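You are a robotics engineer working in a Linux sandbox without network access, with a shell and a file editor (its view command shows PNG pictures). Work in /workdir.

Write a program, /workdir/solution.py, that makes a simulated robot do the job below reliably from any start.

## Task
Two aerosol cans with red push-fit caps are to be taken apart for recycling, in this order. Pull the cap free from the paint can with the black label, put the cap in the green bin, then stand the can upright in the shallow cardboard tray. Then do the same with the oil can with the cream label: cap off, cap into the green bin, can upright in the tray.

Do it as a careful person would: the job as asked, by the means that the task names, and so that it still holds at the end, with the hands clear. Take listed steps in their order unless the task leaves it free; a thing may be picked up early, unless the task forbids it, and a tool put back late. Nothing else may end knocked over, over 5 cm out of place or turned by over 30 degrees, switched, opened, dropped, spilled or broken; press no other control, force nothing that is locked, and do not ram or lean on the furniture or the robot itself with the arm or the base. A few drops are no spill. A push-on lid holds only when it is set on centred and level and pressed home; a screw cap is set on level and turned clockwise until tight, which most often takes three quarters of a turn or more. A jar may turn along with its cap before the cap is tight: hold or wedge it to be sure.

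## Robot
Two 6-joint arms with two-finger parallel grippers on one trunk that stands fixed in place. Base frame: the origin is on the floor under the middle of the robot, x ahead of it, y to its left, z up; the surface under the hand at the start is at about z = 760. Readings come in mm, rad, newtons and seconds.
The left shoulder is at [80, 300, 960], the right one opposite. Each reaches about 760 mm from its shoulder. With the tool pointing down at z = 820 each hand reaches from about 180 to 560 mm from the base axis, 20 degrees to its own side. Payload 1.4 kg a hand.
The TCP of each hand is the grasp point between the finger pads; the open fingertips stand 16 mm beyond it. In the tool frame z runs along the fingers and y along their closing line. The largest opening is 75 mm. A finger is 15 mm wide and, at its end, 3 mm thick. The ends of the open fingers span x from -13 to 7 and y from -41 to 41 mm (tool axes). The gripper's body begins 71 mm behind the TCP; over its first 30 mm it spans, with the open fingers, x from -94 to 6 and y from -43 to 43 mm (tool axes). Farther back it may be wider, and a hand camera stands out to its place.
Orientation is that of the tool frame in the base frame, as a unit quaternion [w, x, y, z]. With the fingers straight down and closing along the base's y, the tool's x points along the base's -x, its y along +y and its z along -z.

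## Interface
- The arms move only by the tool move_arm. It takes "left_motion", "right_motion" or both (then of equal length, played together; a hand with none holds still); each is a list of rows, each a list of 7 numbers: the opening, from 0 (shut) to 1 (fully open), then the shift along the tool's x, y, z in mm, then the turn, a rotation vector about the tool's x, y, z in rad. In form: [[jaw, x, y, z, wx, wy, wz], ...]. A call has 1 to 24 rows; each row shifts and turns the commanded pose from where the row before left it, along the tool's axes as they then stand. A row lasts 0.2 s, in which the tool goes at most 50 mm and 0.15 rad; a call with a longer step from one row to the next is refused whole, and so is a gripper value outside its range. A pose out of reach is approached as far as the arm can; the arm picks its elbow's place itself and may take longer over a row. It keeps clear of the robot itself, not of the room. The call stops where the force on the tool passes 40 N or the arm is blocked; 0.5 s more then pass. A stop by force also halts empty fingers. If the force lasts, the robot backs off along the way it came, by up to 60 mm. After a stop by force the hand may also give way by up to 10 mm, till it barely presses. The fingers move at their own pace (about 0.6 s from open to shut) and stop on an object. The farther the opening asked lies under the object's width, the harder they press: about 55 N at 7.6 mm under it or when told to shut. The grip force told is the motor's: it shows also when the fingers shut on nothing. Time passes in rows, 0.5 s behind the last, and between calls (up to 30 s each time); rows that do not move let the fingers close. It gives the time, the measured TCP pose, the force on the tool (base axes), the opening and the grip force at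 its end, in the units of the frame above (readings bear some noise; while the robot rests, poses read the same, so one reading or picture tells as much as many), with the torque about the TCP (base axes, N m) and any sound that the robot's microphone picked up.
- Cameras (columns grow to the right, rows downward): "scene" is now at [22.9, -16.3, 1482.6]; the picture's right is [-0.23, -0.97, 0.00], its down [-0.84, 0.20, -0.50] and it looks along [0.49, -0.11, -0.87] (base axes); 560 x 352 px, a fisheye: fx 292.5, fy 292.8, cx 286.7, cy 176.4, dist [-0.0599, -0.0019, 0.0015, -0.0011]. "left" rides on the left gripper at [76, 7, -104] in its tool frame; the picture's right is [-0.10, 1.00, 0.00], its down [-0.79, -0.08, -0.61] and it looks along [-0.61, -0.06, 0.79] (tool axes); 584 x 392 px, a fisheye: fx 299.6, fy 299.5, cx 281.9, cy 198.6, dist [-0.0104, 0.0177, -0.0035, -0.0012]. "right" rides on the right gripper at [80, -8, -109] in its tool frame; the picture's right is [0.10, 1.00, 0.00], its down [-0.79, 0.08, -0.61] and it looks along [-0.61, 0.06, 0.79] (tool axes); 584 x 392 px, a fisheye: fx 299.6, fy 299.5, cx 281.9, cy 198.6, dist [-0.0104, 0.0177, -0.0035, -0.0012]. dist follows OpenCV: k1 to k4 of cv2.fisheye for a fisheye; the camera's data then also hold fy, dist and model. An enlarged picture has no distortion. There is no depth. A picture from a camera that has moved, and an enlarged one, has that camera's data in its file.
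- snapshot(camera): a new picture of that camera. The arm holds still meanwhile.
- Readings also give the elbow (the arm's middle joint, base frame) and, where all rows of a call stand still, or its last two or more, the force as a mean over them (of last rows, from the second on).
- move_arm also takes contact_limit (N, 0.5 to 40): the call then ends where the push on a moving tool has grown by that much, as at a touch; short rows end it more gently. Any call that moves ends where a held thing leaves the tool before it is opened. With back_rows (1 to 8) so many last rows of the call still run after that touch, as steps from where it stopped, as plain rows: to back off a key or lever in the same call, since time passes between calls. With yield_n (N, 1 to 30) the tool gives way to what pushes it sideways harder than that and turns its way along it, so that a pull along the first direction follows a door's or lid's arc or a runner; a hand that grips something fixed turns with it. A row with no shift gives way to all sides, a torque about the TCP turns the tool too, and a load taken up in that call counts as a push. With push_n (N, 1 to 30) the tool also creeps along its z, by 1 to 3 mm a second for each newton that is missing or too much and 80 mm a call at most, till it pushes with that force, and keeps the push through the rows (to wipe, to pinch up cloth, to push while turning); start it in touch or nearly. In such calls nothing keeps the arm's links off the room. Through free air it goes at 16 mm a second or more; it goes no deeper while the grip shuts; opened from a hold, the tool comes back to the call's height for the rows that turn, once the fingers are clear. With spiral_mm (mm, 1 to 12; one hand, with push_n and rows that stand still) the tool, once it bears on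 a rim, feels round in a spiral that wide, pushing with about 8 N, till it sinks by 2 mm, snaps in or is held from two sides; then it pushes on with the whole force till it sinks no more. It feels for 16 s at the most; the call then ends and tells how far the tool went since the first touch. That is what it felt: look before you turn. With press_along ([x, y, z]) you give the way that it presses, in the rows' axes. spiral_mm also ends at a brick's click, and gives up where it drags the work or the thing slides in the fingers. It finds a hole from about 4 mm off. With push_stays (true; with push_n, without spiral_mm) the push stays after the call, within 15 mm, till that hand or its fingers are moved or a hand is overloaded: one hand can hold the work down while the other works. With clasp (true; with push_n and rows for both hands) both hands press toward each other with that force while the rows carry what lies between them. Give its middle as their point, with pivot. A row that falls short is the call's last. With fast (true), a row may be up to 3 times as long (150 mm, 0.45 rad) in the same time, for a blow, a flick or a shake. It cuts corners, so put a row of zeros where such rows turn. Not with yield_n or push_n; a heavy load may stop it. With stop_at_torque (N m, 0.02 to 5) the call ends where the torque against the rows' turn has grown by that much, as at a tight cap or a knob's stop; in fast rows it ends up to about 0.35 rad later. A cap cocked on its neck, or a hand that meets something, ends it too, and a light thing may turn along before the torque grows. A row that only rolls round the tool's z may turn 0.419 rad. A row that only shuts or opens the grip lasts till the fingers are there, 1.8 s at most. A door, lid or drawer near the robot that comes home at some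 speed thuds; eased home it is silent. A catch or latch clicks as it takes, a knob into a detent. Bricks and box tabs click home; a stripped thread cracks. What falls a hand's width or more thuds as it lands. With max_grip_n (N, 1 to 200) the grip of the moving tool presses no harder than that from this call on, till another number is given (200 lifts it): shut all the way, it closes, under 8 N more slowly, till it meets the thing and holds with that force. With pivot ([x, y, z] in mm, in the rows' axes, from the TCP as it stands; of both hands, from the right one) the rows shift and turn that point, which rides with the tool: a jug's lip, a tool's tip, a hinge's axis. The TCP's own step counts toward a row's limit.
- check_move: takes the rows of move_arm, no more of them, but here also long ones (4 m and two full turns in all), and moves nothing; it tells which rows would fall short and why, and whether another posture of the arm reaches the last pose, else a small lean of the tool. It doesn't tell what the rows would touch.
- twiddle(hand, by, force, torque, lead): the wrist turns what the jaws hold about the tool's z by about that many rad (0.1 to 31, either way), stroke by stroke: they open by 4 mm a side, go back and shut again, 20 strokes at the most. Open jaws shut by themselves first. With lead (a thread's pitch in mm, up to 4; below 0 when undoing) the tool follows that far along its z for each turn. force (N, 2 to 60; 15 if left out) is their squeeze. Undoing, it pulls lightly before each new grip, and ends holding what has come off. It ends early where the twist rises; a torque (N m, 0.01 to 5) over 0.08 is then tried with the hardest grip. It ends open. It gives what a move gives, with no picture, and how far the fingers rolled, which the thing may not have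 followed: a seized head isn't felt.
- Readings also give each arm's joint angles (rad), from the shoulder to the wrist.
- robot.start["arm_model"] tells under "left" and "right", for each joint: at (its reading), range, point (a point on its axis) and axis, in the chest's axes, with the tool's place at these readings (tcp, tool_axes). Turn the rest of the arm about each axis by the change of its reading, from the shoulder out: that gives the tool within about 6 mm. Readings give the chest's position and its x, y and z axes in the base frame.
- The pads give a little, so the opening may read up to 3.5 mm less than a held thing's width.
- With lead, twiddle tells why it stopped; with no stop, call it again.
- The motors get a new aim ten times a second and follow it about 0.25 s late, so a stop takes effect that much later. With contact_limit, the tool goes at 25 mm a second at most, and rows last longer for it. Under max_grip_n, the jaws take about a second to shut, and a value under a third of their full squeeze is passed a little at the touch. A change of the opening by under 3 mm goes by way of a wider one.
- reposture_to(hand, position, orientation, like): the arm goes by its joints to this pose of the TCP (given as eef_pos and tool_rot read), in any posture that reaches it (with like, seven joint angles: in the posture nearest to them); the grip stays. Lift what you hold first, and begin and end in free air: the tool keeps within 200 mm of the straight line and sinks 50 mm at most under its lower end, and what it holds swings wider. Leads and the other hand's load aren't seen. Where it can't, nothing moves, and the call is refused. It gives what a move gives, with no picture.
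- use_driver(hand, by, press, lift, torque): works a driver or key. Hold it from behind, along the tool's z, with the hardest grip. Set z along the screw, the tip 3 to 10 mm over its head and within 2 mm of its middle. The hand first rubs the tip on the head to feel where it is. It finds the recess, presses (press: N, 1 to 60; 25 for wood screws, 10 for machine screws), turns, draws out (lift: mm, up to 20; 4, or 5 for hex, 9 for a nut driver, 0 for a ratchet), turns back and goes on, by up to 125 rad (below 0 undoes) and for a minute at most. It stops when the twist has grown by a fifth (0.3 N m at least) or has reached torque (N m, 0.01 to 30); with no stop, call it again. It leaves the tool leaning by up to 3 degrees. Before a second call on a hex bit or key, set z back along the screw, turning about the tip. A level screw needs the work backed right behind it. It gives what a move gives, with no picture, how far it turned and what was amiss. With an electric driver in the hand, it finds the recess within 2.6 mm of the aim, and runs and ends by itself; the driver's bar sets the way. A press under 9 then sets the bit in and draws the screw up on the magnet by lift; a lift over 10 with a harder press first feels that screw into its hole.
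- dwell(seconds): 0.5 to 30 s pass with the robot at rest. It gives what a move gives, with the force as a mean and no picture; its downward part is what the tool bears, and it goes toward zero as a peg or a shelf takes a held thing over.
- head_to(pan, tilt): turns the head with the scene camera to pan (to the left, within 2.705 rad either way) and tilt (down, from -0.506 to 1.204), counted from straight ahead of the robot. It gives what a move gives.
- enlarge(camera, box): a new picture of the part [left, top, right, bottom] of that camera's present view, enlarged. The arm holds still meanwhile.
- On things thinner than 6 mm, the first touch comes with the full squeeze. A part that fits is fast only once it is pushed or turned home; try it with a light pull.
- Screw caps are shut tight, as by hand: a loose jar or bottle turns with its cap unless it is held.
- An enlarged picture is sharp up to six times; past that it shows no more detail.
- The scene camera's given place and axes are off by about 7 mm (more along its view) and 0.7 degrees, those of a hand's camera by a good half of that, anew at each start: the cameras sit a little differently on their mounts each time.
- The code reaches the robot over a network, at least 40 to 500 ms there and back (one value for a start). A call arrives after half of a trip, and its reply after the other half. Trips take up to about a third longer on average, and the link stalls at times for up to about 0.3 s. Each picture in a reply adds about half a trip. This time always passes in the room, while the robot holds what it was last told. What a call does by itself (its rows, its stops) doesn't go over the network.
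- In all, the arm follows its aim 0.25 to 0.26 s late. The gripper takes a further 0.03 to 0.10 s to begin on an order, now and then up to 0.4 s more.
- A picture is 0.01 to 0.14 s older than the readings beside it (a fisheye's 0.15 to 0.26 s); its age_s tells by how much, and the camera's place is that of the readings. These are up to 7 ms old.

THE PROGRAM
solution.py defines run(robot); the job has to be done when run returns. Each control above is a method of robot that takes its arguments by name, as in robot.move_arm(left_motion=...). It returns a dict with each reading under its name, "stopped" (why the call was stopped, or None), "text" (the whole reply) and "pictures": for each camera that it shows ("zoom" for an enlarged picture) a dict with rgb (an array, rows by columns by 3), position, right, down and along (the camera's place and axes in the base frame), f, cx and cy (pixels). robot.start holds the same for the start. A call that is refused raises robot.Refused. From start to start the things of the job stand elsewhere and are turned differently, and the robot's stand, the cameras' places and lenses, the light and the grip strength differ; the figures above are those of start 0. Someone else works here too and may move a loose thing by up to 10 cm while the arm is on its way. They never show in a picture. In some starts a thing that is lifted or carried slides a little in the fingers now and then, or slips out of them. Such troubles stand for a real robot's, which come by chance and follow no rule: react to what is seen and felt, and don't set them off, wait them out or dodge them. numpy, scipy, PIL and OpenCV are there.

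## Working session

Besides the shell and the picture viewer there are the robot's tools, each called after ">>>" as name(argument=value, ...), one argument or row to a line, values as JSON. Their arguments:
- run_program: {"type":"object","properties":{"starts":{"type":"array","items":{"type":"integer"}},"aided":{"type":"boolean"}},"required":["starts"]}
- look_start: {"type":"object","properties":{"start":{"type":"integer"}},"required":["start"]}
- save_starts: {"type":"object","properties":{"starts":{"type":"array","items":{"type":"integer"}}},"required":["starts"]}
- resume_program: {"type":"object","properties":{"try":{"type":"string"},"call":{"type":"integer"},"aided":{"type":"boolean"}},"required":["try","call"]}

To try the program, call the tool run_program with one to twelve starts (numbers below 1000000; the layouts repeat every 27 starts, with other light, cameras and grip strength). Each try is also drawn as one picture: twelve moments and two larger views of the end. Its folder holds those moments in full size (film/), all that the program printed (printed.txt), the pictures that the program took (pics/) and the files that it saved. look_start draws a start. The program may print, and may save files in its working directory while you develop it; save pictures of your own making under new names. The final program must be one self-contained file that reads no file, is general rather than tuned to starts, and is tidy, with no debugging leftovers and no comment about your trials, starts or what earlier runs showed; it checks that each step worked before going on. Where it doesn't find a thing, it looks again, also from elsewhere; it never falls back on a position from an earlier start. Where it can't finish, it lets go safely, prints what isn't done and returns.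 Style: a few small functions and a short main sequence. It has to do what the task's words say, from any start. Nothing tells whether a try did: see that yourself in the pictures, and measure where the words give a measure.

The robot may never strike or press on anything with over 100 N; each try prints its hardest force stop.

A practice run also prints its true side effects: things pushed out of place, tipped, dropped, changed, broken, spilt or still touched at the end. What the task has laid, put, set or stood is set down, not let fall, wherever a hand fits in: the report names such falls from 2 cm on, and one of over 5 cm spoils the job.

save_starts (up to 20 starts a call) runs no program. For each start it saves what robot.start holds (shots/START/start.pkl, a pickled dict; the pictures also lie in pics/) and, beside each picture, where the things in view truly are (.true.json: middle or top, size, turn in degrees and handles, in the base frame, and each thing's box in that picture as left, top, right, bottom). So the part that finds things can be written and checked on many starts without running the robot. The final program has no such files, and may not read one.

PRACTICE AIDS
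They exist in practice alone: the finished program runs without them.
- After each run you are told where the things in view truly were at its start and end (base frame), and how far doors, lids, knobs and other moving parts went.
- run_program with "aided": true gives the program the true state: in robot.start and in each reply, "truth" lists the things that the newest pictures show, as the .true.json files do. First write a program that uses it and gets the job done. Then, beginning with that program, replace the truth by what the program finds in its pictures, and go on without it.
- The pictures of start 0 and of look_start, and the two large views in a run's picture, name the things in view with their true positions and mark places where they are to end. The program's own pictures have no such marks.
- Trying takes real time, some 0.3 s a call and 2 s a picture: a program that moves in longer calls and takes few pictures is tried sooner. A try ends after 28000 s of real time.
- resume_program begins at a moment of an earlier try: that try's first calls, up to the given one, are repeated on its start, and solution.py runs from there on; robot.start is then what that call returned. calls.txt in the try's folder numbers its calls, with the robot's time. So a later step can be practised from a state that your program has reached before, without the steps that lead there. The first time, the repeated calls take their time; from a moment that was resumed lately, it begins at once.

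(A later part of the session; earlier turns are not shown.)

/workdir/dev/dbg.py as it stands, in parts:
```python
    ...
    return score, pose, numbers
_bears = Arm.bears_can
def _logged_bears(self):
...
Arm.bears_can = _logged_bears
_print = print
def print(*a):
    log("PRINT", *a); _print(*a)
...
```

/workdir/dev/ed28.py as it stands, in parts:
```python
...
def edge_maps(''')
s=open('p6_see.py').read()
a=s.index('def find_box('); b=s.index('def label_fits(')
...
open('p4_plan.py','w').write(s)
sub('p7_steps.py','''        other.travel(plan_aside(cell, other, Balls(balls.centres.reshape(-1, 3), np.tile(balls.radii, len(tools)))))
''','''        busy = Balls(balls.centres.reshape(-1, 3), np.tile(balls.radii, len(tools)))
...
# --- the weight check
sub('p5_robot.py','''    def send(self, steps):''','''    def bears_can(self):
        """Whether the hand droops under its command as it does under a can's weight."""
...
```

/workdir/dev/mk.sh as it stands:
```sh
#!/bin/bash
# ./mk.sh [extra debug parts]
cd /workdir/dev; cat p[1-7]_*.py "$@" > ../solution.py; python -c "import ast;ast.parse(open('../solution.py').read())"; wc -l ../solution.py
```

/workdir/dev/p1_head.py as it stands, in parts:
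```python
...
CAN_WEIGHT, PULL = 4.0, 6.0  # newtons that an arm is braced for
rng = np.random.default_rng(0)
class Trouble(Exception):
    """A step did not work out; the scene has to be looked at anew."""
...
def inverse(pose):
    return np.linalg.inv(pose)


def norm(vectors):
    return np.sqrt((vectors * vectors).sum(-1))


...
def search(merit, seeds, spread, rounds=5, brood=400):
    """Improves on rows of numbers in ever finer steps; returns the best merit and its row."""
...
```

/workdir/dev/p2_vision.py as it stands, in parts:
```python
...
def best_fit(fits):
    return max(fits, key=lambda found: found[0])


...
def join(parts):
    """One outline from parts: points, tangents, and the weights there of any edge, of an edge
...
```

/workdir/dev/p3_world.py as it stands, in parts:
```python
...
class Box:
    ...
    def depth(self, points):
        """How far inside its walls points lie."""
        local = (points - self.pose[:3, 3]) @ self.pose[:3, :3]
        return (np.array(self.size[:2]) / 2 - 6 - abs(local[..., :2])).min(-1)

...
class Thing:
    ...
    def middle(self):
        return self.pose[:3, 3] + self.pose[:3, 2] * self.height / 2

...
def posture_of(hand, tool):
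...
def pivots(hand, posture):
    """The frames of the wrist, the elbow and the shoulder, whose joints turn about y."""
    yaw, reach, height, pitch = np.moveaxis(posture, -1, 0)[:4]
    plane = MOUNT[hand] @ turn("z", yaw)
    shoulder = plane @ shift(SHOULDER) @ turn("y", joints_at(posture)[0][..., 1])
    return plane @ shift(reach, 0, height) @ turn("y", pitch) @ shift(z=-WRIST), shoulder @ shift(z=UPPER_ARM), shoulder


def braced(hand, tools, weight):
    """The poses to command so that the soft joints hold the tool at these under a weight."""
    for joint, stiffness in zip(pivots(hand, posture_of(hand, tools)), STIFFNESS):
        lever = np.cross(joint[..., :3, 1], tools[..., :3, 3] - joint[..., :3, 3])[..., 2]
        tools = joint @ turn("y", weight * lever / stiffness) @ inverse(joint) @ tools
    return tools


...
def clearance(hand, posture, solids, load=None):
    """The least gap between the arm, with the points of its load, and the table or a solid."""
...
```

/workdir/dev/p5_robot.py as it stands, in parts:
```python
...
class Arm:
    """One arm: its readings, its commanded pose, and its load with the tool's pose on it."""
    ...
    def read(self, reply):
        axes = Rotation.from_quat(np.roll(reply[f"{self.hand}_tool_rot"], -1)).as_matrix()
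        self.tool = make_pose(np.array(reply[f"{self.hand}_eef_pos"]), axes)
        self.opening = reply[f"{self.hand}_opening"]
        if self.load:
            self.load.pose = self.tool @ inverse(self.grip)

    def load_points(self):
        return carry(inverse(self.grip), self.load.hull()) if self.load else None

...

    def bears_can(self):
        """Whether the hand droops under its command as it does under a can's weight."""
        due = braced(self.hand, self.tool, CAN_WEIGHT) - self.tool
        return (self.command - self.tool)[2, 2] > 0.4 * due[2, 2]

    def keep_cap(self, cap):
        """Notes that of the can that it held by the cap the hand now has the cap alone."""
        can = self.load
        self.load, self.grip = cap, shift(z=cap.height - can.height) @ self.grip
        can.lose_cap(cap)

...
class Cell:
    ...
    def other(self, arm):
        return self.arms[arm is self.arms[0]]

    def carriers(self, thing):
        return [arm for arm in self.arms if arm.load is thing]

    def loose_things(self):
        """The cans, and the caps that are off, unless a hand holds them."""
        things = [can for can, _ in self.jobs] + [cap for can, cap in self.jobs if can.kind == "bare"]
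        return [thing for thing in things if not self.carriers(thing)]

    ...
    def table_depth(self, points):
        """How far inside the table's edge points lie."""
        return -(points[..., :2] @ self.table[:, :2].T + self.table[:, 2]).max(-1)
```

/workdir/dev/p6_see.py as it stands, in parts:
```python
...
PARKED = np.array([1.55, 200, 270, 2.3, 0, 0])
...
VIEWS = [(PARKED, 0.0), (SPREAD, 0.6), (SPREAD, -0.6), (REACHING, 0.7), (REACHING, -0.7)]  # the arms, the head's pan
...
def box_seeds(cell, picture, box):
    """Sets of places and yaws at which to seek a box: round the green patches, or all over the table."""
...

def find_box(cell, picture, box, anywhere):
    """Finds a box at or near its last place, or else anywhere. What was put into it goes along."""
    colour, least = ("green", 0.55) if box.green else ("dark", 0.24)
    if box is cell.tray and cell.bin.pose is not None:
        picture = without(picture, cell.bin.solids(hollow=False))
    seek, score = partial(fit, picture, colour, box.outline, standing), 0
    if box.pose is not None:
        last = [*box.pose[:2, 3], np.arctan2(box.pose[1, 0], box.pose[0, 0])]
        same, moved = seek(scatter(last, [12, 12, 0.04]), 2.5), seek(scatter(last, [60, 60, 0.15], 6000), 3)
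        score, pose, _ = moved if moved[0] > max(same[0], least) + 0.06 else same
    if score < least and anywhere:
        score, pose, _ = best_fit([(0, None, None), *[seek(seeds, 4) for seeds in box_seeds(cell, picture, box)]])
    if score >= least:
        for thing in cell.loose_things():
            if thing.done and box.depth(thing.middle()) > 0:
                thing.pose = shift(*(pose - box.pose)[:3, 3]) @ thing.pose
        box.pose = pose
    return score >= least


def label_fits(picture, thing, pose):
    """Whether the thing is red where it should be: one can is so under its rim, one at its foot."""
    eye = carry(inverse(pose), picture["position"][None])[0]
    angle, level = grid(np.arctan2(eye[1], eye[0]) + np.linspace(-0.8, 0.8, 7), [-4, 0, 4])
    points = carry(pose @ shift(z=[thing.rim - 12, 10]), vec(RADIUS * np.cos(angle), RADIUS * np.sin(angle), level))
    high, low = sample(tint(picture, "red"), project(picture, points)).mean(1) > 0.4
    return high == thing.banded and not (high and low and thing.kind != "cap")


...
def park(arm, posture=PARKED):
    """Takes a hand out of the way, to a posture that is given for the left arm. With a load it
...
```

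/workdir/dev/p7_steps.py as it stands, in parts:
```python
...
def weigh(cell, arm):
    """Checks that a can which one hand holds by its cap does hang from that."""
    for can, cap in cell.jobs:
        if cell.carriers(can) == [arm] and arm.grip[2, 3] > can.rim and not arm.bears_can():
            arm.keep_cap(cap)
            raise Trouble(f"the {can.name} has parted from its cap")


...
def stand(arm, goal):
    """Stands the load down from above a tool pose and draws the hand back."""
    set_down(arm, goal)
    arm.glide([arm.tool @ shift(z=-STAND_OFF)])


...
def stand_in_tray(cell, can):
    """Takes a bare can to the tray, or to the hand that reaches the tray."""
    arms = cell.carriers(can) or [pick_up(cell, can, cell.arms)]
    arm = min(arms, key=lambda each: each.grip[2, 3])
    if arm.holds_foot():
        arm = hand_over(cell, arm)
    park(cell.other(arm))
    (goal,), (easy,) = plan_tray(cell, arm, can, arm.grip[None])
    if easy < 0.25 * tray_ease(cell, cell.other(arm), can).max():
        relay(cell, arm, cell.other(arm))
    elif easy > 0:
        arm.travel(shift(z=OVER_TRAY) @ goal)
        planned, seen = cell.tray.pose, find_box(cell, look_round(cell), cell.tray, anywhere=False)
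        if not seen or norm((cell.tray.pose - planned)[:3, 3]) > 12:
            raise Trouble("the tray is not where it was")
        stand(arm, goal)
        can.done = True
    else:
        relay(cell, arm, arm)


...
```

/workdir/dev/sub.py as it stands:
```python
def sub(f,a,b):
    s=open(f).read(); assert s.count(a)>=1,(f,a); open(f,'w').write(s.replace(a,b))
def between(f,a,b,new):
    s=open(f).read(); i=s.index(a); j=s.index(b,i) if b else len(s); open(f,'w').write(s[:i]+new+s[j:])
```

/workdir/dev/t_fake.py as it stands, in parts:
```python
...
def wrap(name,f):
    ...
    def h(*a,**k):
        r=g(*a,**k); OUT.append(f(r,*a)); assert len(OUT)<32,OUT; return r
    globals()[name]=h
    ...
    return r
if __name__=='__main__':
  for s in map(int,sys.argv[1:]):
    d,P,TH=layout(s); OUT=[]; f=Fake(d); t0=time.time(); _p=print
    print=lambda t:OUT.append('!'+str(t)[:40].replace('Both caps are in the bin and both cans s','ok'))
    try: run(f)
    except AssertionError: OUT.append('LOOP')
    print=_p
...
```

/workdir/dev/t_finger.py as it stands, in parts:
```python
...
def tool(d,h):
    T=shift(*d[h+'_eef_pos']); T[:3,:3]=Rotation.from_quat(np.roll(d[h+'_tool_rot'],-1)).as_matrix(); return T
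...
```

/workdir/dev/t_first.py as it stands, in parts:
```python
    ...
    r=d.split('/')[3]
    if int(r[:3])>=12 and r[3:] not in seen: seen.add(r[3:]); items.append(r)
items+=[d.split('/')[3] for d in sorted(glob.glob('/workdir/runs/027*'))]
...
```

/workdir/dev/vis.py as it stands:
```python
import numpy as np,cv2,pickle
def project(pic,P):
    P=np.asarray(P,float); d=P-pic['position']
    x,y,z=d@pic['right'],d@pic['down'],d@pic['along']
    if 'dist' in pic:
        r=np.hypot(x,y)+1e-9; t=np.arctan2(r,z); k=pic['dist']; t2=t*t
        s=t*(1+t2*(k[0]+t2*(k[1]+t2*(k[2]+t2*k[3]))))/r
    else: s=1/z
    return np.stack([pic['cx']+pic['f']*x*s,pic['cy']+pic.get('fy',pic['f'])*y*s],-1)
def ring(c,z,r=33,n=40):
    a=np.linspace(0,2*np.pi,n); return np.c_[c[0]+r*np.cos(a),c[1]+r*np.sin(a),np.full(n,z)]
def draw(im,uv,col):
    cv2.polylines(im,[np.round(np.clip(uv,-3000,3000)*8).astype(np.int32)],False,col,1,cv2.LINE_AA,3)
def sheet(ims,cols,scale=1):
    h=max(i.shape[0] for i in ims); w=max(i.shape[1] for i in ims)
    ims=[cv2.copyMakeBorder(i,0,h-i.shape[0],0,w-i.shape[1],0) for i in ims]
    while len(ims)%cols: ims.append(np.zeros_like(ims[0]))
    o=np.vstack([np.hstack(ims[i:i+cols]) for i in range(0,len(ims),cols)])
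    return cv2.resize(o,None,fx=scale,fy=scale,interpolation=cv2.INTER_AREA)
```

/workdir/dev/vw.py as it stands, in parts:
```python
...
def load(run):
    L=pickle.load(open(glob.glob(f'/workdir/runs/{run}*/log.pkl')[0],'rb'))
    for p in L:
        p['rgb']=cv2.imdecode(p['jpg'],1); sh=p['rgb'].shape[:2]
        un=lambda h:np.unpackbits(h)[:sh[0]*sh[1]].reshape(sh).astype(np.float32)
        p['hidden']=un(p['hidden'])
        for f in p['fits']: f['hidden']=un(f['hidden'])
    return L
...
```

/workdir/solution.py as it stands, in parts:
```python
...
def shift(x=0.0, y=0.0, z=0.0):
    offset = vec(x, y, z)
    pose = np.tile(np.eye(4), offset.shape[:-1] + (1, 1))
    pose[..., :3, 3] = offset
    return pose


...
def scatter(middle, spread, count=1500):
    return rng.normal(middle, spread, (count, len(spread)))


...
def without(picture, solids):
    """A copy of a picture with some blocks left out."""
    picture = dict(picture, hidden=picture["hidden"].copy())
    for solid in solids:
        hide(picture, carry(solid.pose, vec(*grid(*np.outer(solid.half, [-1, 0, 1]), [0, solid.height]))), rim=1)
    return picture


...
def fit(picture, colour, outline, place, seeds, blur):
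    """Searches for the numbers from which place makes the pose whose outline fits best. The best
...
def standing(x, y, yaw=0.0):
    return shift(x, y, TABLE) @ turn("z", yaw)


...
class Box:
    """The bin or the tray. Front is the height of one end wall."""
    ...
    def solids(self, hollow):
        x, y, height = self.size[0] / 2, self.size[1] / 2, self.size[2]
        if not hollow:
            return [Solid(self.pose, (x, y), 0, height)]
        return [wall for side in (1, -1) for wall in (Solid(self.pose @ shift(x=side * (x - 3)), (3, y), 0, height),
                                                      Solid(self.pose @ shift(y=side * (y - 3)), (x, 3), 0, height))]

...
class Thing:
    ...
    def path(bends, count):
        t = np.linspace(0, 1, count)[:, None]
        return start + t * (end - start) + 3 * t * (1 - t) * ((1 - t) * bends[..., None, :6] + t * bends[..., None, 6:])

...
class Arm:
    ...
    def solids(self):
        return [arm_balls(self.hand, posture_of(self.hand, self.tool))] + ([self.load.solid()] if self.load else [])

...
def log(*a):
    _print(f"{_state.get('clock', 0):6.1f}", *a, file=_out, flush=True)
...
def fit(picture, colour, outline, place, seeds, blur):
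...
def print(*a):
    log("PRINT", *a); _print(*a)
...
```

```bash
cd /workdir/dev; grep -E "paint can|PRINT|WEIGH" ../runs/029_start1088/out.txt | head -40 | cut -c1-130; cat > t_z.py <<'E'
import sys,json; sys.path.insert(0,'/workdir')
from vw import *
import solution as S
tray=S.Box("tray",(385,385,72),72,7,False); gb=S.Box("green bin",(235,150,125),65,4,True)
def lifted(x,y,yaw,z): return S.shift(z=z)@S.standing(x,y,yaw)
seen=set(); out=[]
for d in sorted(glob.glob('/workdir/runs/0[12]*/log.pkl'))[::-1]:
    r=d.split('/')[3]
    if int(r[:3])<12 or r[3:] in seen or r[:3] in('025','029'): continue
    seen.add(r[3:]); L=pickle.load(open(d,'rb')); p=L[0]; p['rgb']=cv2.imdecode(p['jpg'],1); sh=p['rgb'].shape[:2]
    fs=[f for f in p['fits'] if f['name'].startswith('tray')]; bs=[f for f in p['fits'] if f['name'].startswith('green')]
    T=[t for t in p['truth'] or [] if 'tray' in t['name']]
    if not fs or not T: continue
    f=max(fs,key=lambda f:f['score']); gb.pose=max(bs,key=lambda f:f['score'])['pose']
    p['hidden']=np.unpackbits(f['hidden'])[:sh[0]*sh[1]].reshape(sh).astype(np.float32); q=S.without(p,gb.solids(False))
    a=S.fit(q,'dark',tray.outline,S.standing,S.scatter(f['numbers'],[12,12,.04]),2.5); b=S.fit(q,'dark',tray.outline,lifted,S.scatter([*f['numbers'],0],[12,12,.04,12]),2.5)
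    out.append((a[0],b[0],b[2][3],np.hypot(*(a[2][:2]-T[0]['centre'][:2])),np.hypot(*(b[2][:2]-T[0]['centre'][:2]))))
    if a[0]<.4: print(r,np.round(out[-1],2))
print(len(out)); print(np.percentile(out,[0,10,50,90,100],axis=0).round(2))
E
./mk.sh; python t_z.py
```

```text
  68.8   fit 0 scene paint can/capped 0.42 [475.1  14.1]
  68.8   fit 0 scene paint can/capped 0.56 [ 324.4 -563.9]
  68.8   fit 0 scene paint can/capped 0.56 [ 324.2 -563.8]
  68.8   fit 0 scene paint can/capped 0.42 [474.8  14.1]
  68.8   fit 1 zoom paint can/capped 0.51 [ 1.  -2.8 -2.8  1.1 -3.1]
  68.8   fit 1 zoom paint can/capped 0.50 [ 0.9 -2.3 -2.4  1.  -3.2]
  68.8 grasp right paint can [ 326. -566.  935.]p40 [  3.   0. 175.]p40
  84.1   fit 3 right paint can/capped 0.65 [ 25.7 -31.5   7.6  17.6   7. ]
  84.1   fit 3 right paint can/capped 0.65 [ 26.5 -30.4   3.6  17.2  -1.7]
  84.1 PRINT the paint can is not where it seemed to be
  96.0   fit 4 scene paint can/capped 0.56 [ 324.2 -563.8]
  96.0   fit 5 zoom paint can/capped 0.50 [ 1.5 -2.1 -1.7  1.  -2.4]
  96.0   fit 5 zoom paint can/capped 0.50 [ 1.8 -2.9 -2.3  1.3 -2.4]
  96.0 grasp right paint can [ 326. -565.  935.]p50 [  3.   0. 175.]p50
 107.6   fit 7 right paint can/capped 0.53 [ 16.1 -33.8  -1.1  21.9   2.1]
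 107.6   fit 7 right paint can/capped 0.58 [ 22.9 -34.3  -3.6  21.4  10. ]
 112.6   fit 8 right paint can/capped 0.56 [-10.2   2.7   1.5   3.4   2.1]
 112.6   fit 8 right paint can/capped 0.58 [-11.1   2.3   1.7   3.9   2.3]
 122.4   WEIGH 0.59 due 0.011
 133.1 grasp left paint can [377. -24. 965.]p7 [ 4.  0. 29.]p-0
 143.3   fit 9 left paint can/capped 0.33 [ -1.2 -11.3  17.3  -3.5   2.8]
 143.3   fit 9 left paint can/capped 0.33 [ -0.5 -11.2  16.5  -3.5   2.3]
 143.3   fit 9 left paint can/capped 0.33 [ -0.1 -11.8  16.   -3.8   2.1]
 143.3   fit 9 left paint can/capped 0.33 [  0.5 -11.4  17.1  -3.5   2.1]
 143.3 PRINT the paint can is not where it was
 150.3   WEIGH 0.12 due 0.086
 150.3 PRINT the paint can has parted from its cap
 168.4   fit 11 scene paint can/bare 0.53 [ 327.6 -560.2]
 168.4   fit 11 scene paint can/bare 0.34 [ 353.3 -607.4   -1.1]
 168.4   fit 12 zoom paint can/bare 0.58 [ 0.7 -5.1 -3.6 -0.8 -1.1]
 168.4   fit 12 zoom paint can/bare 0.58 [ 0.5 -4.6 -3.1 -0.8 -1.2]
 205.8 grasp right paint can [ 320. -564.  876.]p35 [  3.   0. 116.]p35
 211.5   fit 15 right paint can/bare 0.62 [ -3.  -12.9  -0.3   0.7   0.4]
 211.5   fit 15 right paint can/bare 0.62 [ -3.5 -13.   -0.2   0.7   0.2]
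 216.4   fit 16 right paint can/bare 0.58 [-0.7  2.6  2.1  0.1 -0.9]
 216.4   fit 16 right paint can/bare 0.58 [-0.7  2.6  2.1  0.1 -0.9]
 270.6   fit 18 scene paint can/bare 0.44 [ 684.5 -388.4]
 270.6   fit 19 zoom paint can/bare 0.51 [ 1.4 -5.3 -3.6  0.  -1.2]
 270.6   fit 19 zoom paint can/bare 0.51 [ 1.7 -5.4 -3.6  0.  -1.4]
 303.4   WEIGH 0.94 due 0.063
1471 ../solution.py
028_start1091 [  0.31   0.45 -22.31  19.94   4.8 ]
028_start1088 [ 0.39  0.39 -0.02 15.34 15.44]
028_start1087 [  0.36   0.41 -15.52  36.67  15.58]
026_start564 [ 0.39  0.44 12.79 20.31  5.08]
026_start546 [ 0.4   0.4   3.09 17.02 19.45]
022_start6 [0.37 0.38 4.75 2.91 2.49]
022_start19 [  0.38   0.43 -11.02  10.66   1.62]
42
[[  0.31   0.38 -22.31   2.66   1.28]
 [  0.39   0.42 -10.76   5.56   3.07]
 [  0.46   0.47  -1.42  10.81   8.92]
 [  0.56   0.59   6.84  19.84  15.57]
 [  0.6    0.62  16.71  36.67  26.34]]
```

```bash
cd /workdir/dev; python - <<'E'
import re,glob,numpy as np,collections
D=collections.defaultdict(dict)
for f in sorted(glob.glob('/workdir/runs/0[12]*/out.txt')):
    if int(f.split('/')[3][:3])<17: continue
    g=None
    for l in open(f):
        m=re.match(r'\s*[\d.]+ grasp (\w+) (\w+) can \[(.*?)\]p-?\d+ \[(.*?)\]',l)
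        if m: z=float(m[3].split()[2]); h=float(m[4].split()[2]); g='foot' if h<40 else 'air' if z-h>790 else 'table'
        m=re.search(r'fit (\d+) (left|right) (\w+) can/(\w+) ([\d.]+)',l)
        if m and g: k=(m[3],m[4],g); D[k][f,m[1]]=max(D[k].get((f,m[1]),0),float(m[5]))
for k in sorted(D): v=sorted(D[k].values()); print(k,len(v),v[:6],np.median(v))
E
python - <<'E'
from sub import *
between('p5_robot.py','    def bears_can(','    def keep_cap(','''    def too_light(self):
        """Whether the hand droops clearly less under its command than a can would make it."""
        axis = pivots(self.hand, posture_of(self.hand, self.tool))[0][:3, 1]
        commands = np.array([self.command, braced(self.hand, self.tool, CAN_WEIGHT)])
        droop, due = Rotation.from_matrix((self.tool @ inverse(commands))[:, :3, :3]).as_rotvec() @ axis
        return droop < min(0.4 * due, due - 0.04)

''')
sub('p7_steps.py','not arm.bears_can()','arm.too_light()')
between('dbg.py','_bears = Arm','_print = print\n','''_light = Arm.too_light
def _logged_light(self):
    axis = pivots(self.hand, posture_of(self.hand, self.tool))[0][:3, 1]
    commands = np.array([self.command, braced(self.hand, self.tool, CAN_WEIGHT)])
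    log("  WEIGH", np.degrees(Rotation.from_matrix((self.tool @ inverse(commands))[:, :3, :3]).as_rotvec() @ axis))
    return _light(self)
Arm.too_light = _logged_light
''')
between('p6_see.py','def find_box(','def label_fits(','''def fit_box(picture, box, seeds, blur):
    """Fits a box, which may seem higher or lower than it stands; returns score and pose."""
    def place(x, y, yaw, z):
        return shift(z=z) @ standing(x, y, yaw)

    seeds = np.c_[seeds, rng.normal(0, 2 if box.green else 12, len(seeds))]
    score, _, numbers = fit(picture, "green" if box.green else "dark", box.outline, place, seeds, blur)
    return score, standing(*numbers[:3])


def find_box(cell, picture, box, anywhere):
    """Finds a box at or near its last place, or else anywhere. What was put into it goes along."""
    if box is cell.tray and cell.bin.pose is not None:
        picture = without(picture, cell.bin.solids(hollow=False))
    score, least = 0, 0.55 if box.green else 0.27
    if box.pose is not None:
        last = [*box.pose[:2, 3], np.arctan2(box.pose[1, 0], box.pose[0, 0])]
        same = fit_box(picture, box, scatter(last, [12, 12, 0.04]), 2.5)
        moved = fit_box(picture, box, scatter(last, [60, 60, 0.15], 6000), 3)
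        score, pose = moved if moved[0] > max(same[0], least) + 0.06 else same
    if score < least and anywhere:
        score, pose = best_fit([(0, None), *[fit_box(picture, box, seeds, 4) for seeds in box_seeds(cell, picture, box)]])
    if score >= least:
        for thing in cell.loose_things():
            if thing.done and box.depth(thing.middle()) > 0:
                thing.pose = shift(*(pose - box.pose)[:3, 3]) @ thing.pose
        box.pose = pose
    return score >= least


''')
sub('p7_steps.py','''        if not seen or norm((cell.tray.pose - planned)[:3, 3]) > 12:
            raise Trouble("the tray is not where it was")
        stand(arm, goal)
''','''        drift = (cell.tray.pose - planned)[:3, 3]
        if not seen or norm(drift) > 20:
            raise Trouble("the tray is not where it was")
        stand(arm, shift(*drift / 2) @ goal)
''')
E
./mk.sh; awk 'length>120{print FILENAME":"FNR": "$0}' p[1-7]*.py; export OMP_NUM_THREADS=1 OPENBLAS_NUM_THREADS=1; sed -i 's/if int(r\[:3\])>=12 and/if int(r[:3])>=12 and int(r[:3])<28 and/' t_first.py; time (python t_first.py 0 > f0.txt & python t_first.py 1 > f1.txt; wait); cat f0.txt f1.txt | sort -k4,4 | head -14;  cat f0.txt f1.txt | awk '{print $6, $2$3}' | sort | tail -4
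```

```text
('oil', 'bare', 'air') 86 [0.31, 0.31, 0.31, 0.32, 0.33, 0.33] 0.39
('oil', 'bare', 'table') 29 [0.26, 0.36, 0.39, 0.4, 0.4, 0.42] 0.47
('oil', 'capped', 'air') 40 [0.37, 0.44, 0.45, 0.46, 0.46, 0.46] 0.51
('oil', 'capped', 'foot') 50 [0.41, 0.41, 0.42, 0.43, 0.43, 0.43] 0.51
('oil', 'capped', 'table') 90 [0.63, 0.64, 0.65, 0.65, 0.67, 0.69] 0.825
('paint', 'bare', 'air') 110 [0.28, 0.3, 0.31, 0.31, 0.31, 0.35] 0.56
('paint', 'bare', 'table') 13 [0.48, 0.5, 0.52, 0.55, 0.55, 0.56] 0.58
('paint', 'capped', 'air') 59 [0.37, 0.38, 0.38, 0.38, 0.38, 0.39] 0.53
('paint', 'capped', 'foot') 75 [0.15, 0.33, 0.38, 0.38, 0.39, 0.39] 0.55
('paint', 'capped', 'table') 176 [0.16, 0.22, 0.27, 0.28, 0.29, 0.3] 0.79
1484 ../solution.py
p6_see.py:55:         score, pose = best_fit([(0, None), *[fit_box(picture, box, seeds, 4) for seeds in box_seeds(cell, picture, box)]])
_start1088 1 1 0.38 riv 0.15 [ 791. -387.]
_start6 1 1 0.38 riv 0.12 old 0.45 d 8
_start546 1 1 0.40 riv 0.14 old 0.47 d 7
_start1083 1 1 0.41 riv 0.12 [ 802. -153.]
_start1087 1 1 0.41 riv 0.20 [644. 534.]
_start24 1 1 0.42 riv 0.21 old 0.52 d 4
_start8 1 1 0.42 riv 0.15 old 0.52 d 10
_start10 1 1 0.43 riv 0.13 old 0.47 d 7
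_start19 1 1 0.43 riv 0.15 old 0.38 d 11
_start7 1 1 0.43 riv 0.11 old 0.53 d 3
_start1080 1 1 0.44 riv 0.17 [803. -81.]
_start1085 1 1 0.44 riv 0.18 [ 774. -183.]
_start1089 1 1 0.44 riv 0.13 [760. -78.]
_start1090 1 1 0.44 riv 0.13 [711. -26.]
0.21 11
0.22 11
0.22 11
0.24 11
real	2m16.119s
user	4m10.725s
sys	0m13.367s
```

```bash
cd /workdir/dev; python - <<'E'
from sub import *
sub('p6_see.py','''        score, pose = best_fit([(0, None), *[fit_box(picture, box, seeds, 4) for seeds in box_seeds(cell, picture, box)]])
''','''        fits = [fit_box(picture, box, seeds, 4) for seeds in box_seeds(cell, picture, box)]
        score, pose = best_fit([(0, None), *fits])
''')
s=open('t_fake.py').read()
s=s.replace("if __name__=='__main__':",'''ST={}
_sv=survey
def survey(cell):
    if not any(a.load for a in cell.arms): return _sv(cell)
    o=[]
    for posture,pan in VIEWS:
        for arm in cell.arms:
            if not arm.load or (posture is not PARKED and arm.load is not cell.other(arm).load):
                park(arm,posture)
                if arm.load and pan>0: o.append(f"{arm.hand[0]}{arm.tool[0,3]:.0f},{arm.tool[1,3]:.0f},{arm.tool[2,3]:.0f}/td{cell.table_depth(arm.tool[:3,3]):.0f}")
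        a,b=cell.arms; g=clearance(a.hand,posture_of(a.hand,a.tool),b.solids(),a.load_points())
        if g<40: o.append(f'(ARMS {g:.0f})')
    OUT.append('{'+' '.join(o)+'}')
def once(name,cond):
    g=globals()[name]
    def h(*a,**k):
        if cond(*a) and name not in ST: ST[name]=1; raise Trouble('forced')
        return g(*a,**k)
    globals()[name]=h
once('grasp',lambda arm,t,*a:bool(arm.cell.carriers(t)))
once('sight_bin',lambda *a:True)
once('stand',lambda arm,goal:arm.cell.tray.depth(goal[:3,3])>0)
_rec=recycle
class Done(AssertionError): pass
def recycle(cell,can,cap):
    if can is cell.jobs[1][0]: OUT.append('!ok'); raise Done
    return _rec(cell,can,cap)
if __name__=='__main__':''').replace("OUT=[]; f=","OUT=[]; ST.clear(); f=").replace("len(OUT)<32","len(OUT)<60").replace("    except AssertionError","    except Done: pass\n    except AssertionError")
open('t_fake2.py','w').write(s)
E
./mk.sh; export OMP_NUM_THREADS=1 OPENBLAS_NUM_THREADS=1; (python t_fake2.py $(seq 0 2 26) > g0.txt 2>&1 & python t_fake2.py $(seq 1 2 25) > g1.txt 2>&1; wait); cat g0.txt g1.txt | sort -n | python -c "
import sys,re
for l in sys.stdin: print(l.split()[0],*[x for x in re.findall(r'\{.*?\}|![a-z ]+|\(.*?\)|LOOP|Error.*',l) if 'forced' not in x])"
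```

```text
1485 ../solution.py
Still running in the background as job /tmp/bash_jobs.1000/2612a78fde38 (pid 7861).
```

```bash
cat /tmp/bash_jobs.1000/2612a78fde38/stdout | cut -c1-260; cat /tmp/bash_jobs.1000/2612a78fde38/stderr | tail -5
```

```text
1485 ../solution.py
0 {r409,-357,935/td95 r562,-298,935/td175} {l406,459,949/td95 r410,-356,837/td96 l556,281,932/td248 r565,-306,836/td167} {r416,-362,886/td92 r562,-300,876/td173} !ok
1 {r307,-327,932/td93 r414,-293,935/td178} {l573,83,931/td95 r307,-325,826/td94 l604,108,934/td99 r563,-305,889/td224} {r360,-360,902/td93 r560,-296,980/td231} !ok
2 {r446,-375,942/td103 r563,-299,937/td219} {l447,470,933/td93 r439,-394,886/td94 l565,327,932/td216 r557,-305,886/td212} {r441,-396,881/td93 r557,-301,877/td214} !ok
3 {r352,-583,936/td95 r506,-334,936/td247} {l455,334,933/td105 r352,-615,839/td91 l561,301,931/td150 r540,-357,836/td281} {r369,-617,873/td106 r557,-372,877/td298} !ok
4 {r313,-373,962/td92 r562,-298,935/td169} {l418,481,931/td106 r310,-367,841/td97 l651,301,933/td345 r559,-297,836/td169} {r386,-365,883/td101 r561,-300,876/td167} !ok
5 {r400,-492,942/td92 r536,-386,936/td197} {l414,498,945/td95 r400,-490,837/td93 l563,302,931/td264 r510,-367,839/td205} {r401,-493,877/td91 r538,-389,878/td194} !ok
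6 {r467,-295,936/td93 r555,-324,937/td142} {l443,401,935/td95 r479,-311,888/td92 l536,332,932/td171 r563,-302,886/td161} {r485,-315,876/td94 r545,-298,877/td151} !ok
7 {l502,422,1041/td95 l598,208,954/td235} {l510,425,910/td94 r607,-4,931/td91 l595,329,922/td203 r631,-27,931/td89} {l481,418,980/td96 l615,175,900/td224} !ok
8 {r344,-571,932/td89 r531,-256,942/td278} {l402,320,953/td99 r348,-570,827/td92 l561,294,931/td149 r517,-399,826/td265} {r343,-562,875/td92 r525,-373,911/td273} !ok
9 {r398,-469,933/td88 r552,-349,937/td222} {l435,498,932/td93 r398,-466,889/td91 l564,304,931/td246 r543,-310,886/td238} {r407,-468,878/td90 r557,-339,876/td234} !ok
10 {r343,-417,963/td80 r564,-302,935/td196} {l405,502,932/td93 r334,-417,843/td81 l569,301,931/td335 r552,-310,836/td187} {r340,-415,905/td82 r554,-312,879/td185} !ok
11 {r395,-362,935/td93 r565,-308,935/td146} {l650,497,933/td94 r396,-364,837/td90 l613,303,932/td179 r560,-300,836/td154} {r412,-357,886/td98 r568,-305,876/td149} !ok
12 {r403,-442,935/td105 r561,-298,935/td250} {l548,517,938/td95 r389,-458,829/td88 l569,307,931/td271 r559,-303,826/td246} {r399,-461,901/td86 r564,-300,898/td248} !ok
13 {r368,-618,936/td92 r542,-325,935/td289} {l401,400,952/td102 r355,-619,839/td91 l571,299,931/td207 r547,-335,836/td294} {r378,-614,877/td96 r543,-350,878/td290} !ok
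14 {r343,-440,925/td90 r464,-244,935/td252} {l688,287,938/td84 r301,-399,836/td96 l688,287,938/td84 r475,-227,837/td261} {r337,-427,881/td97 r468,-237,876/td255} !ok
15 {r404,-371,937/td94 r561,-306,936/td182} {l410,365,996/td86 r406,-374,864/td92 l582,299,931/td158 r557,-307,861/td181} {r401,-331,881/td92 r562,-334,876/td155} !ok
16 {l648,244,923/td91 l648,244,923/td91} {l641,234,862/td93 r438,-475,932/td92 l665,258,861/td93 r562,-303,931/td301} {r318,-392,875/td98 r528,-307,876/td283} !ok
17 {r409,-245,937/td94 r568,-226,938/td119} {l436,487,936/td93 r412,-250,886/td93 l566,299,931/td247 r563,-250,887/td95} {r437,-250,902/td93 r575,-254,898/td91} !ok
18 {r400,-458,939/td93 r563,-296,936/td258} {l411,374,947/td94 r399,-457,862/td92 l559,298,931/td178 r558,-300,861/td253} {r402,-460,886/td92 r551,-304,876/td247} !ok
19 {r440,-338,931/td93 r557,-297,936/td139} {l484,413,932/td92 r439,-337,837/td93 l557,324,931/td177 r561,-299,836/td137} {r441,-340,874/td91 r563,-300,877/td137} !ok
20 {r407,-434,927/td96 r551,-299,936/td250} {l414,386,996/td92 r394,-431,862/td93 l619,286,938/td249 r559,-298,861/td257} {r398,-432,884/td94 r559,-294,877/td257} !ok
21 {l427,461,953/td87 l560,417,936/td181} {l476,458,862/td110 r444,-414,937/td94 l561,307,890/td282 r563,-304,931/td201} {l464,455,893/td107 l597,420,888/td194} !ok
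22 {r421,-408,938/td97 r568,-301,937/td203} {l573,376,931/td94 r406,-414,889/td91 l573,376,931/td94 r566,-290,886/td214} {r407,-414,902/td92 r562,-293,898/td211} !ok
23 {r394,-388,938/td99 r570,-301,935/td212} {l434,391,941/td91 r385,-398,839/td88 l557,315,932/td212 r562,-302,836/td211} {r386,-393,906/td92 r557,-304,898/td207} !ok
24 {r443,-412,940/td91 r532,-318,936/td184} {l476,504,932/td94 r444,-406,862/td95 l552,305,931/td213 r545,-314,861/td188} {r441,-408,884/td92 r531,-317,878/td185} !ok
25 {r452,-495,934/td98 r574,-310,937/td221} {l448,506,934/td85 r449,-502,886/td95 l538,371,932/td184 r558,-303,886/td205} {r458,-507,879/td91 r554,-300,876/td201} !ok
26 {r342,-465,969/td92 r564,-296,937/td263} {l430,493,932/td94 r347,-446,874/td97 l561,301,931/td311 r564,-300,861/td259} {r352,-465,875/td94 r568,-310,876/td249} !ok
```

```bash
cd /workdir/dev; cat > x_hide.py <<'E'


_ST = {"blind": 0}
def _once(name, cond):
    g = globals()[name]
    def h(*a, **k):
        if cond(*a) and name not in _ST:
            _ST[name] = 1; _ST["blind"] = 3; raise Trouble("forced " + name)
        return g(*a, **k)
    globals()[name] = h
_once("grasp", lambda arm, t, *a: bool(arm.cell.carriers(t)))
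_once("sight_bin", lambda *a: True)
_once("stand", lambda arm, goal: arm.cell.tray.depth(goal[:3, 3]) > 0)
_find_all = find_all
def find_all(cell, picture, missing):
    _ST["blind"] -= 1
    _find_all(cell, picture, list(missing) if _ST["blind"] >= 0 else missing)
_recycle = recycle
def recycle(cell, can, cap):
    if can is cell.jobs[1][0]: raise Exception("first can done")
    return _recycle(cell, can, cap)
E
./mk.sh dbg.py x_hide.py
```

```text
1595 ../solution.py
```

>>> run_program(
  starts=[1088,1087,14],
  aided=true,
)

```text
start 1088: the program ran to its end; ended at 460 s after 183 calls; force stops 0; side effects: none; picture: runs/030_start1088/film.png
truly, at the start (base frame, mm): spray can middle [308.0, -563.0, 849.0], turned -50.0 degrees; lid middle [308.0, -563.0, 933.0], turned -50.0 degrees; bin green top [369.0, -222.0, 764.0], turned 18.0 degrees; small cardboard tray middle [777.0, -393.0, 796.0], turned 87.0 degrees; penetrating oil can middle [458.0, 12.0, 841.0], turned -121.0 degrees; lid middle [458.0, 12.0, 913.0], turned -121.0 degrees; parts bin middle [369.0, -222.0, 822.0], turned 18.0 degrees
truly, at the end (base frame, mm): spray can middle [663.0, -409.0, 853.0], turned -51.0 degrees; lid middle [365.0, -290.0, 790.0], turned 37.0 degrees; bin green top [371.0, -223.0, 764.0], turned 18.0 degrees; small cardboard tray middle [777.0, -393.0, 796.0], turned 87.0 degrees; penetrating oil can middle [458.0, 12.0, 841.0], turned -121.0 degrees; lid middle [458.0, 12.0, 913.0], turned -121.0 degrees
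forced grasp
forced sight_bin
forced stand
CRASH n done")
                               ^^^^^^^^^^^^^^^^^^^^^^^^^^^^^^^^^
Exception: first can done

start 1087: the program ran to its end; ended at 621 s after 224 calls; force stops 0; side effects: none; picture: runs/030_start1087/film.png
truly, at the start (base frame, mm): spray can middle [680.0, 139.0, 849.0], turned -73.0 degrees; lid middle [680.0, 139.0, 933.0], turned -73.0 degrees; bin green top [400.0, 307.0, 764.0], turned 45.0 degrees; small cardboard tray middle [656.0, 536.0, 796.0], turned -57.0 degrees; penetrating oil can middle [206.0, 566.0, 841.0], turned -3.0 degrees; lid middle [206.0, 566.0, 913.0], turned -3.0 degrees; parts bin middle [400.0, 307.0, 822.0], turned 45.0 degrees
truly, at the end (base frame, mm): spray can middle [671.0, 442.0, 853.0], turned -66.0 degrees; lid middle [413.0, 245.0, 790.0], turned 4.0 degrees; small cardboard tray middle [656.0, 536.0, 796.0], turned -57.0 degrees; penetrating oil can middle [206.0, 566.0, 841.0], turned -3.0 degrees; lid middle [206.0, 566.0, 913.0], turned -3.0 degrees
the paint can is not where it seemed to be
forced grasp
the left arm stopped: stopped in row 5 (left hand): the arm was blocked; the commanded pose is now the measured one
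forced sight_bin
forced stand
CRASH n done")
                               ^^^^^^^^^^^^^^^^^^^^^^^^^^^^^^^^^
Exception: first can done

start 14: the program ran to its end; ended at 456 s after 184 calls; force stops 0; side effects: none; picture: runs/030_start14/film.png
truly, at the start (base frame, mm): spray can middle [344.0, -201.0, 849.0], turned 155.0 degrees; lid middle [344.0, -201.0, 933.0], turned 155.0 degrees; bin green top [477.0, 78.0, 764.0], turned 123.0 degrees; small cardboard tray middle [749.0, -292.0, 796.0], turned 141.0 degrees; penetrating oil can middle [612.0, 214.0, 841.0], turned -71.0 degrees; lid middle [612.0, 214.0, 913.0], turned -71.0 degrees; parts bin middle [477.0, 78.0, 822.0], turned 123.0 degrees
truly, at the end (base frame, mm): spray can middle [700.0, -350.0, 853.0], turned 122.0 degrees; lid middle [562.0, 91.0, 790.0], turned -82.0 degrees; bin green top [477.0, 78.0, 764.0], turned 123.0 degrees; small cardboard tray middle [749.0, -292.0, 796.0], turned 141.0 degrees; penetrating oil can middle [612.0, 214.0, 841.0], turned -71.0 degrees; lid middle [612.0, 214.0, 913.0], turned -71.0 degrees
forced grasp
forced sight_bin
forced stand
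CRASH n done")
                               ^^^^^^^^^^^^^^^^^^^^^^^^^^^^^^^^^
Exception: first can done
```

```bash
cd /workdir/runs; grep -v "  fit .* scene \| zoom " 030_start1087/out.txt | awk '/PRINT the left arm stopped/{f=NR} {a[NR]=$0} END{for(i=f-30;i<f+12;i++) print substr(a[i],1,170)}'; grep -h WEIGH 030*/out.txt | tr '\n' ' '; grep -h "scene tray" 030*/out.txt | awk '{print $6}' | sort | head -12 | tr '\n' ' '
```

```text
 112.4    mv r 4 [  68.3 -593.  1087.6] off [-0.4  0.2  0.1] [ 0.1 -0.1  0. ] F [-1. -1.  1.] op 75.0
 112.4 survey
 123.8    mv l 17 [ 496.7  410.4 1114.2] off [ 4.9  0.8 35.2] [ 2.2 -6.6  0. ] F [ 5.  2. -2.] op 63.7
 128.0    mv l 17 [291.1 580.4 997.6] off [ 7.5 10.6 24.9] [ 4.5 -3.4  0.1] F [ 0. -0. -1.] op 63.7
 131.8    mv r 11 [ -71.  -758.3 1058.6] off [-1.3 -3.2 -1.2] [ 0.5 -0.1 -0.3] F [ 2.  4. -3.] op 75.0
 146.0    mv l 18 [300.2 678.7 966.8] off [ 6.8  1.8 14.7] [ 1.  -3.5 -0.8] F [ 0. -3. -5.] op 63.7
 159.6    mv l 23 [ 563.5  503.  1089.5] off [ 7.3  4.7 27.4] [ 2.6 -4.9  0.7] F [-4. -1. -6.] op 63.7
 165.1    mv l 23 [596.1 201.4 945.7] off [10.5 -1.5 20.5] [-1.1 -4.9  1.8] F [ 1.  0. -1.] op 63.7
 170.4    mv r 17 [ 315.6 -632.2 1089.2] off [2.2 1.1 5.2] [-0.7 -0.5  0.3] F [ 0. -1. -1.] op 75.0
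 174.7    mv r 17 [ 558.9 -300.8 1108.1] off [ 2.7  0.8 -0.2] [ 0.1 -0.2  0.3] F [ 3. -1.  3.] op 75.0
 189.3    mv r 23 [  69.2 -593.7 1086.8] off [-3.1 -1.2 -0.6] [-0.1 -0.  -0.3] F [0. 1. 1.] op 75.0
 195.9    mv l 21 [ 536.1  105.  1075.1] off [ 6.4 -5.2 48.2] [-2.6 -7.3 -0.7] F [-0. -1. -7.] op 63.7
 195.9 grasp right paint can [537. 108. 928.]p1 [ 4.  0. 29.]p-0
 201.7    mv r 20 [ 393.  -401.3 1007.8] off [ 0.6  0.4 -3.1] [0.3 0.  0.4] F [-1. -1.  1.] op 75.0
 206.6    mv r 20 [531.9   1.3 932.4] off [-1.5  2.4 -2.7] [0.1 0.3 0.6] F [-4. -1.  1.] op 75.0
 206.6   fit 15 right fingers 0.57 [-8.1  3.   4.9]
 206.6   fit 15 right paint can/capped 0.42 [ 6.4 12.6 -2.5 -1.1  0.7]
 206.6   fit 15 right paint can/capped 0.42 [ 4.9 12.6 -3.  -1.   1.2]
 211.0    mv r 10 [519.2  69.7 928. ] off [ 1.   1.9 -4.5] [-0.1  0.6  0.2] F [-4. -2.  1.] op 75.0
 212.7    mv r 4 [522.3  70.7 926.7] off [ 0.5  0.4 -5. ] [-0.2  0.9 -0.2] F [-4. -3.  2.] op 75.0
 212.7   fit 16 right fingers 0.76 [-8.3  2.7  5.3]
 212.7   fit 16 right paint can/capped 0.43 [ 1.3 -2.8  3.   0.1  0.8]
 212.7   fit 16 right paint can/capped 0.43 [ 1.4 -2.8  3.   0.2  0.9]
 216.3    mv r 6 [526.8  91.8 928.8] off [-0.4  2.  -5.1] [-0.5  0.5 -0.2] F [-3. -2.  1.] op 75.0
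 218.4    mv r 6 [526.9 115.3 927.8] off [ 0.1  2.1 -5.3] [-0.4  0.5 -0.1] F [-4. -3.  1.] op 75.0
 220.2    mv r 1 [527.9 115.7 928.1] off [-0.9  1.7 -5.6] [-0.3  0.6 -0.1] F [-4. -3.  2.] op 64.5
 220.2 pull_cap paint can paint can's cap
 222.7    mv l 8 [ 537.9  109.  1091.9] off [ 9.9 -6.5 73. ] [ -4.9 -11.5  -0.4] F [ -6.   1. -14.] op 63.7
 225.0    mv l 5 [ 535.4  109.1 1088.7] off [ 9.2 -6.1 81. ] [ -5.4 -13.4  -0.4] F [-1.  0. -2.] op 63.7
 225.0    TEXT ['stopped in row 5 (left hand): the arm was blocked; the commanded pose is now the measured one']
 225.0 PRINT the left arm stopped: stopped in row 5 (left hand): the arm was blocked; the commanded pose is now the measured one
 226.9 survey
 252.6 pull_cap paint can paint can's cap
 257.4    mv l 10 [ 537.8  111.1 1095.7] off [ 9.7 -3.6 73.8] [ -4.7 -11.5  -0.1] F [ -2.   0. -11.] op 63.7
 259.2    mv l 5 [ 537.4  110.7 1097.3] off [ 7.1 -2.8 77.1] [ -4.8 -13.   -0. ] F [ 7. -1. -4.] op 63.7
 261.5    mv l 7 [ 540.8  111.7 1101.5] off [12.3 -4.2 74. ] [ -6.2 -11.6   0.1] F [ -7.   1. -13.] op 63.7
 264.2    mv l 9 [ 528.6  113.  1106. ] off [ 9.7 -4.3 77.8] [ -4.9 -14.1  -0.1] F [ 5. -2. -3.] op 63.7
 267.5    mv l 12 [ 545.1  113.  1105.8] off [13.4 -5.6 75.2] [ -6.9 -12.2   0.6] F [ -8.   0. -15.] op 63.5
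 271.2    mv l 14 [ 524.6  112.9 1114.7] off [ 7.5 -3.5 78. ] [ -3.4 -14.7  -0.2] F [ 6. -1. -2.] op 63.5
 275.2    mv l 16 [ 560.6  106.9 1168.4] off [ 3.1  0.4 17.8] [-1.1 -2.1  0.1] F [-4.  2. -4.] op 63.5
 275.2    TEXT ['heard: pop']
 277.1    mv l 5 [ 532.   115.2 1153.7] off [ 1.6 -1.2 16.4] [-0.3 -3.   0.2] F [ 7. -2.  6.] op 63.5
 101.2   WEIGH [7.8 7.5]  110.7   WEIGH [6.2 6.4]   52.8   WEIGH [6.3 5.9]   68.1   WEIGH [5.3 5.5]   54.3   WEIGH [5.6 5.5]   64.7   WEIGH [5.3 5.2] 0.15 0.15 0.15 0.15 0.15 0.16 0.16 0.18 0.18 0.18 0.18 0.18 
```

```bash
cd /workdir/dev; python - <<'E'
import re,glob,collections,numpy as np
C=collections.defaultdict(list)
for f in sorted(glob.glob('/workdir/runs/0[123]*/out.txt')):
    if int(f.split('/')[3][:3])<17: continue
    n=None
    for l in open(f):
        if ' grasp ' in l:
            m=re.search(r'\]p(-?\d+)\s*$',l)
            if m and float(re.findall(r'\[(.*?)\]',l)[1].split()[2])>140: pitch=int(m[1])
        if 'pull_cap' in l: n=0; who=l.split()[2]; mx=0
        elif n is not None:
            if ' mv ' in l:
                n+=1; mx=max(mx,np.linalg.norm([float(v) for v in re.findall(r'-?\d+\.?\d*',re.search(r'off \[(.*?)\]',l)[1])]))
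            elif 'pop' in l: C[who,pitch].append(n); n=None
            elif 'PRINT' in l: C[who,pitch].append(-n); print(f.split('/')[3],l.strip()[:90],round(mx)); n=None
for k in sorted(C): print(k,sorted(collections.Counter(C[k]).items()))
E
```

```text
017_start0 137.9 PRINT the paint can's cap did not come to rest where it should 96
017_start1 505.6 PRINT the left arm stopped: stopped in row 1 (left hand): the force on the tool pass 101
030_start1087 225.0 PRINT the left arm stopped: stopped in row 5 (left hand): the arm was blocked; the c 82
('oil', 20) [(1, 4)]
('oil', 30) [(1, 3)]
('oil', 40) [(-35, 1), (1, 29), (2, 1), (12, 1)]
('oil', 50) [(1, 3), (3, 1)]
('paint', 20) [(1, 3), (5, 1)]
('paint', 30) [(-2, 1), (1, 7), (7, 1)]
('paint', 40) [(1, 27), (2, 5), (3, 3)]
('paint', 50) [(-16, 1), (1, 6), (6, 1)]
('paint', 60) [(1, 1)]
```

```bash
cd /workdir/dev; ./mk.sh; awk 'length>120' ../solution.py; python unused.py | grep -v "name _"; grep -c -E "debug|pickle|_print" ../solution.py; mkdir -p bak31; cp p[1-7]*.py bak31/
```

```text
1485 ../solution.py
long fit 29
long round_outline 31
long plan_meeting 25
long plan_route 29
unused def __init__
unused def __init__
149 functions
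0
```

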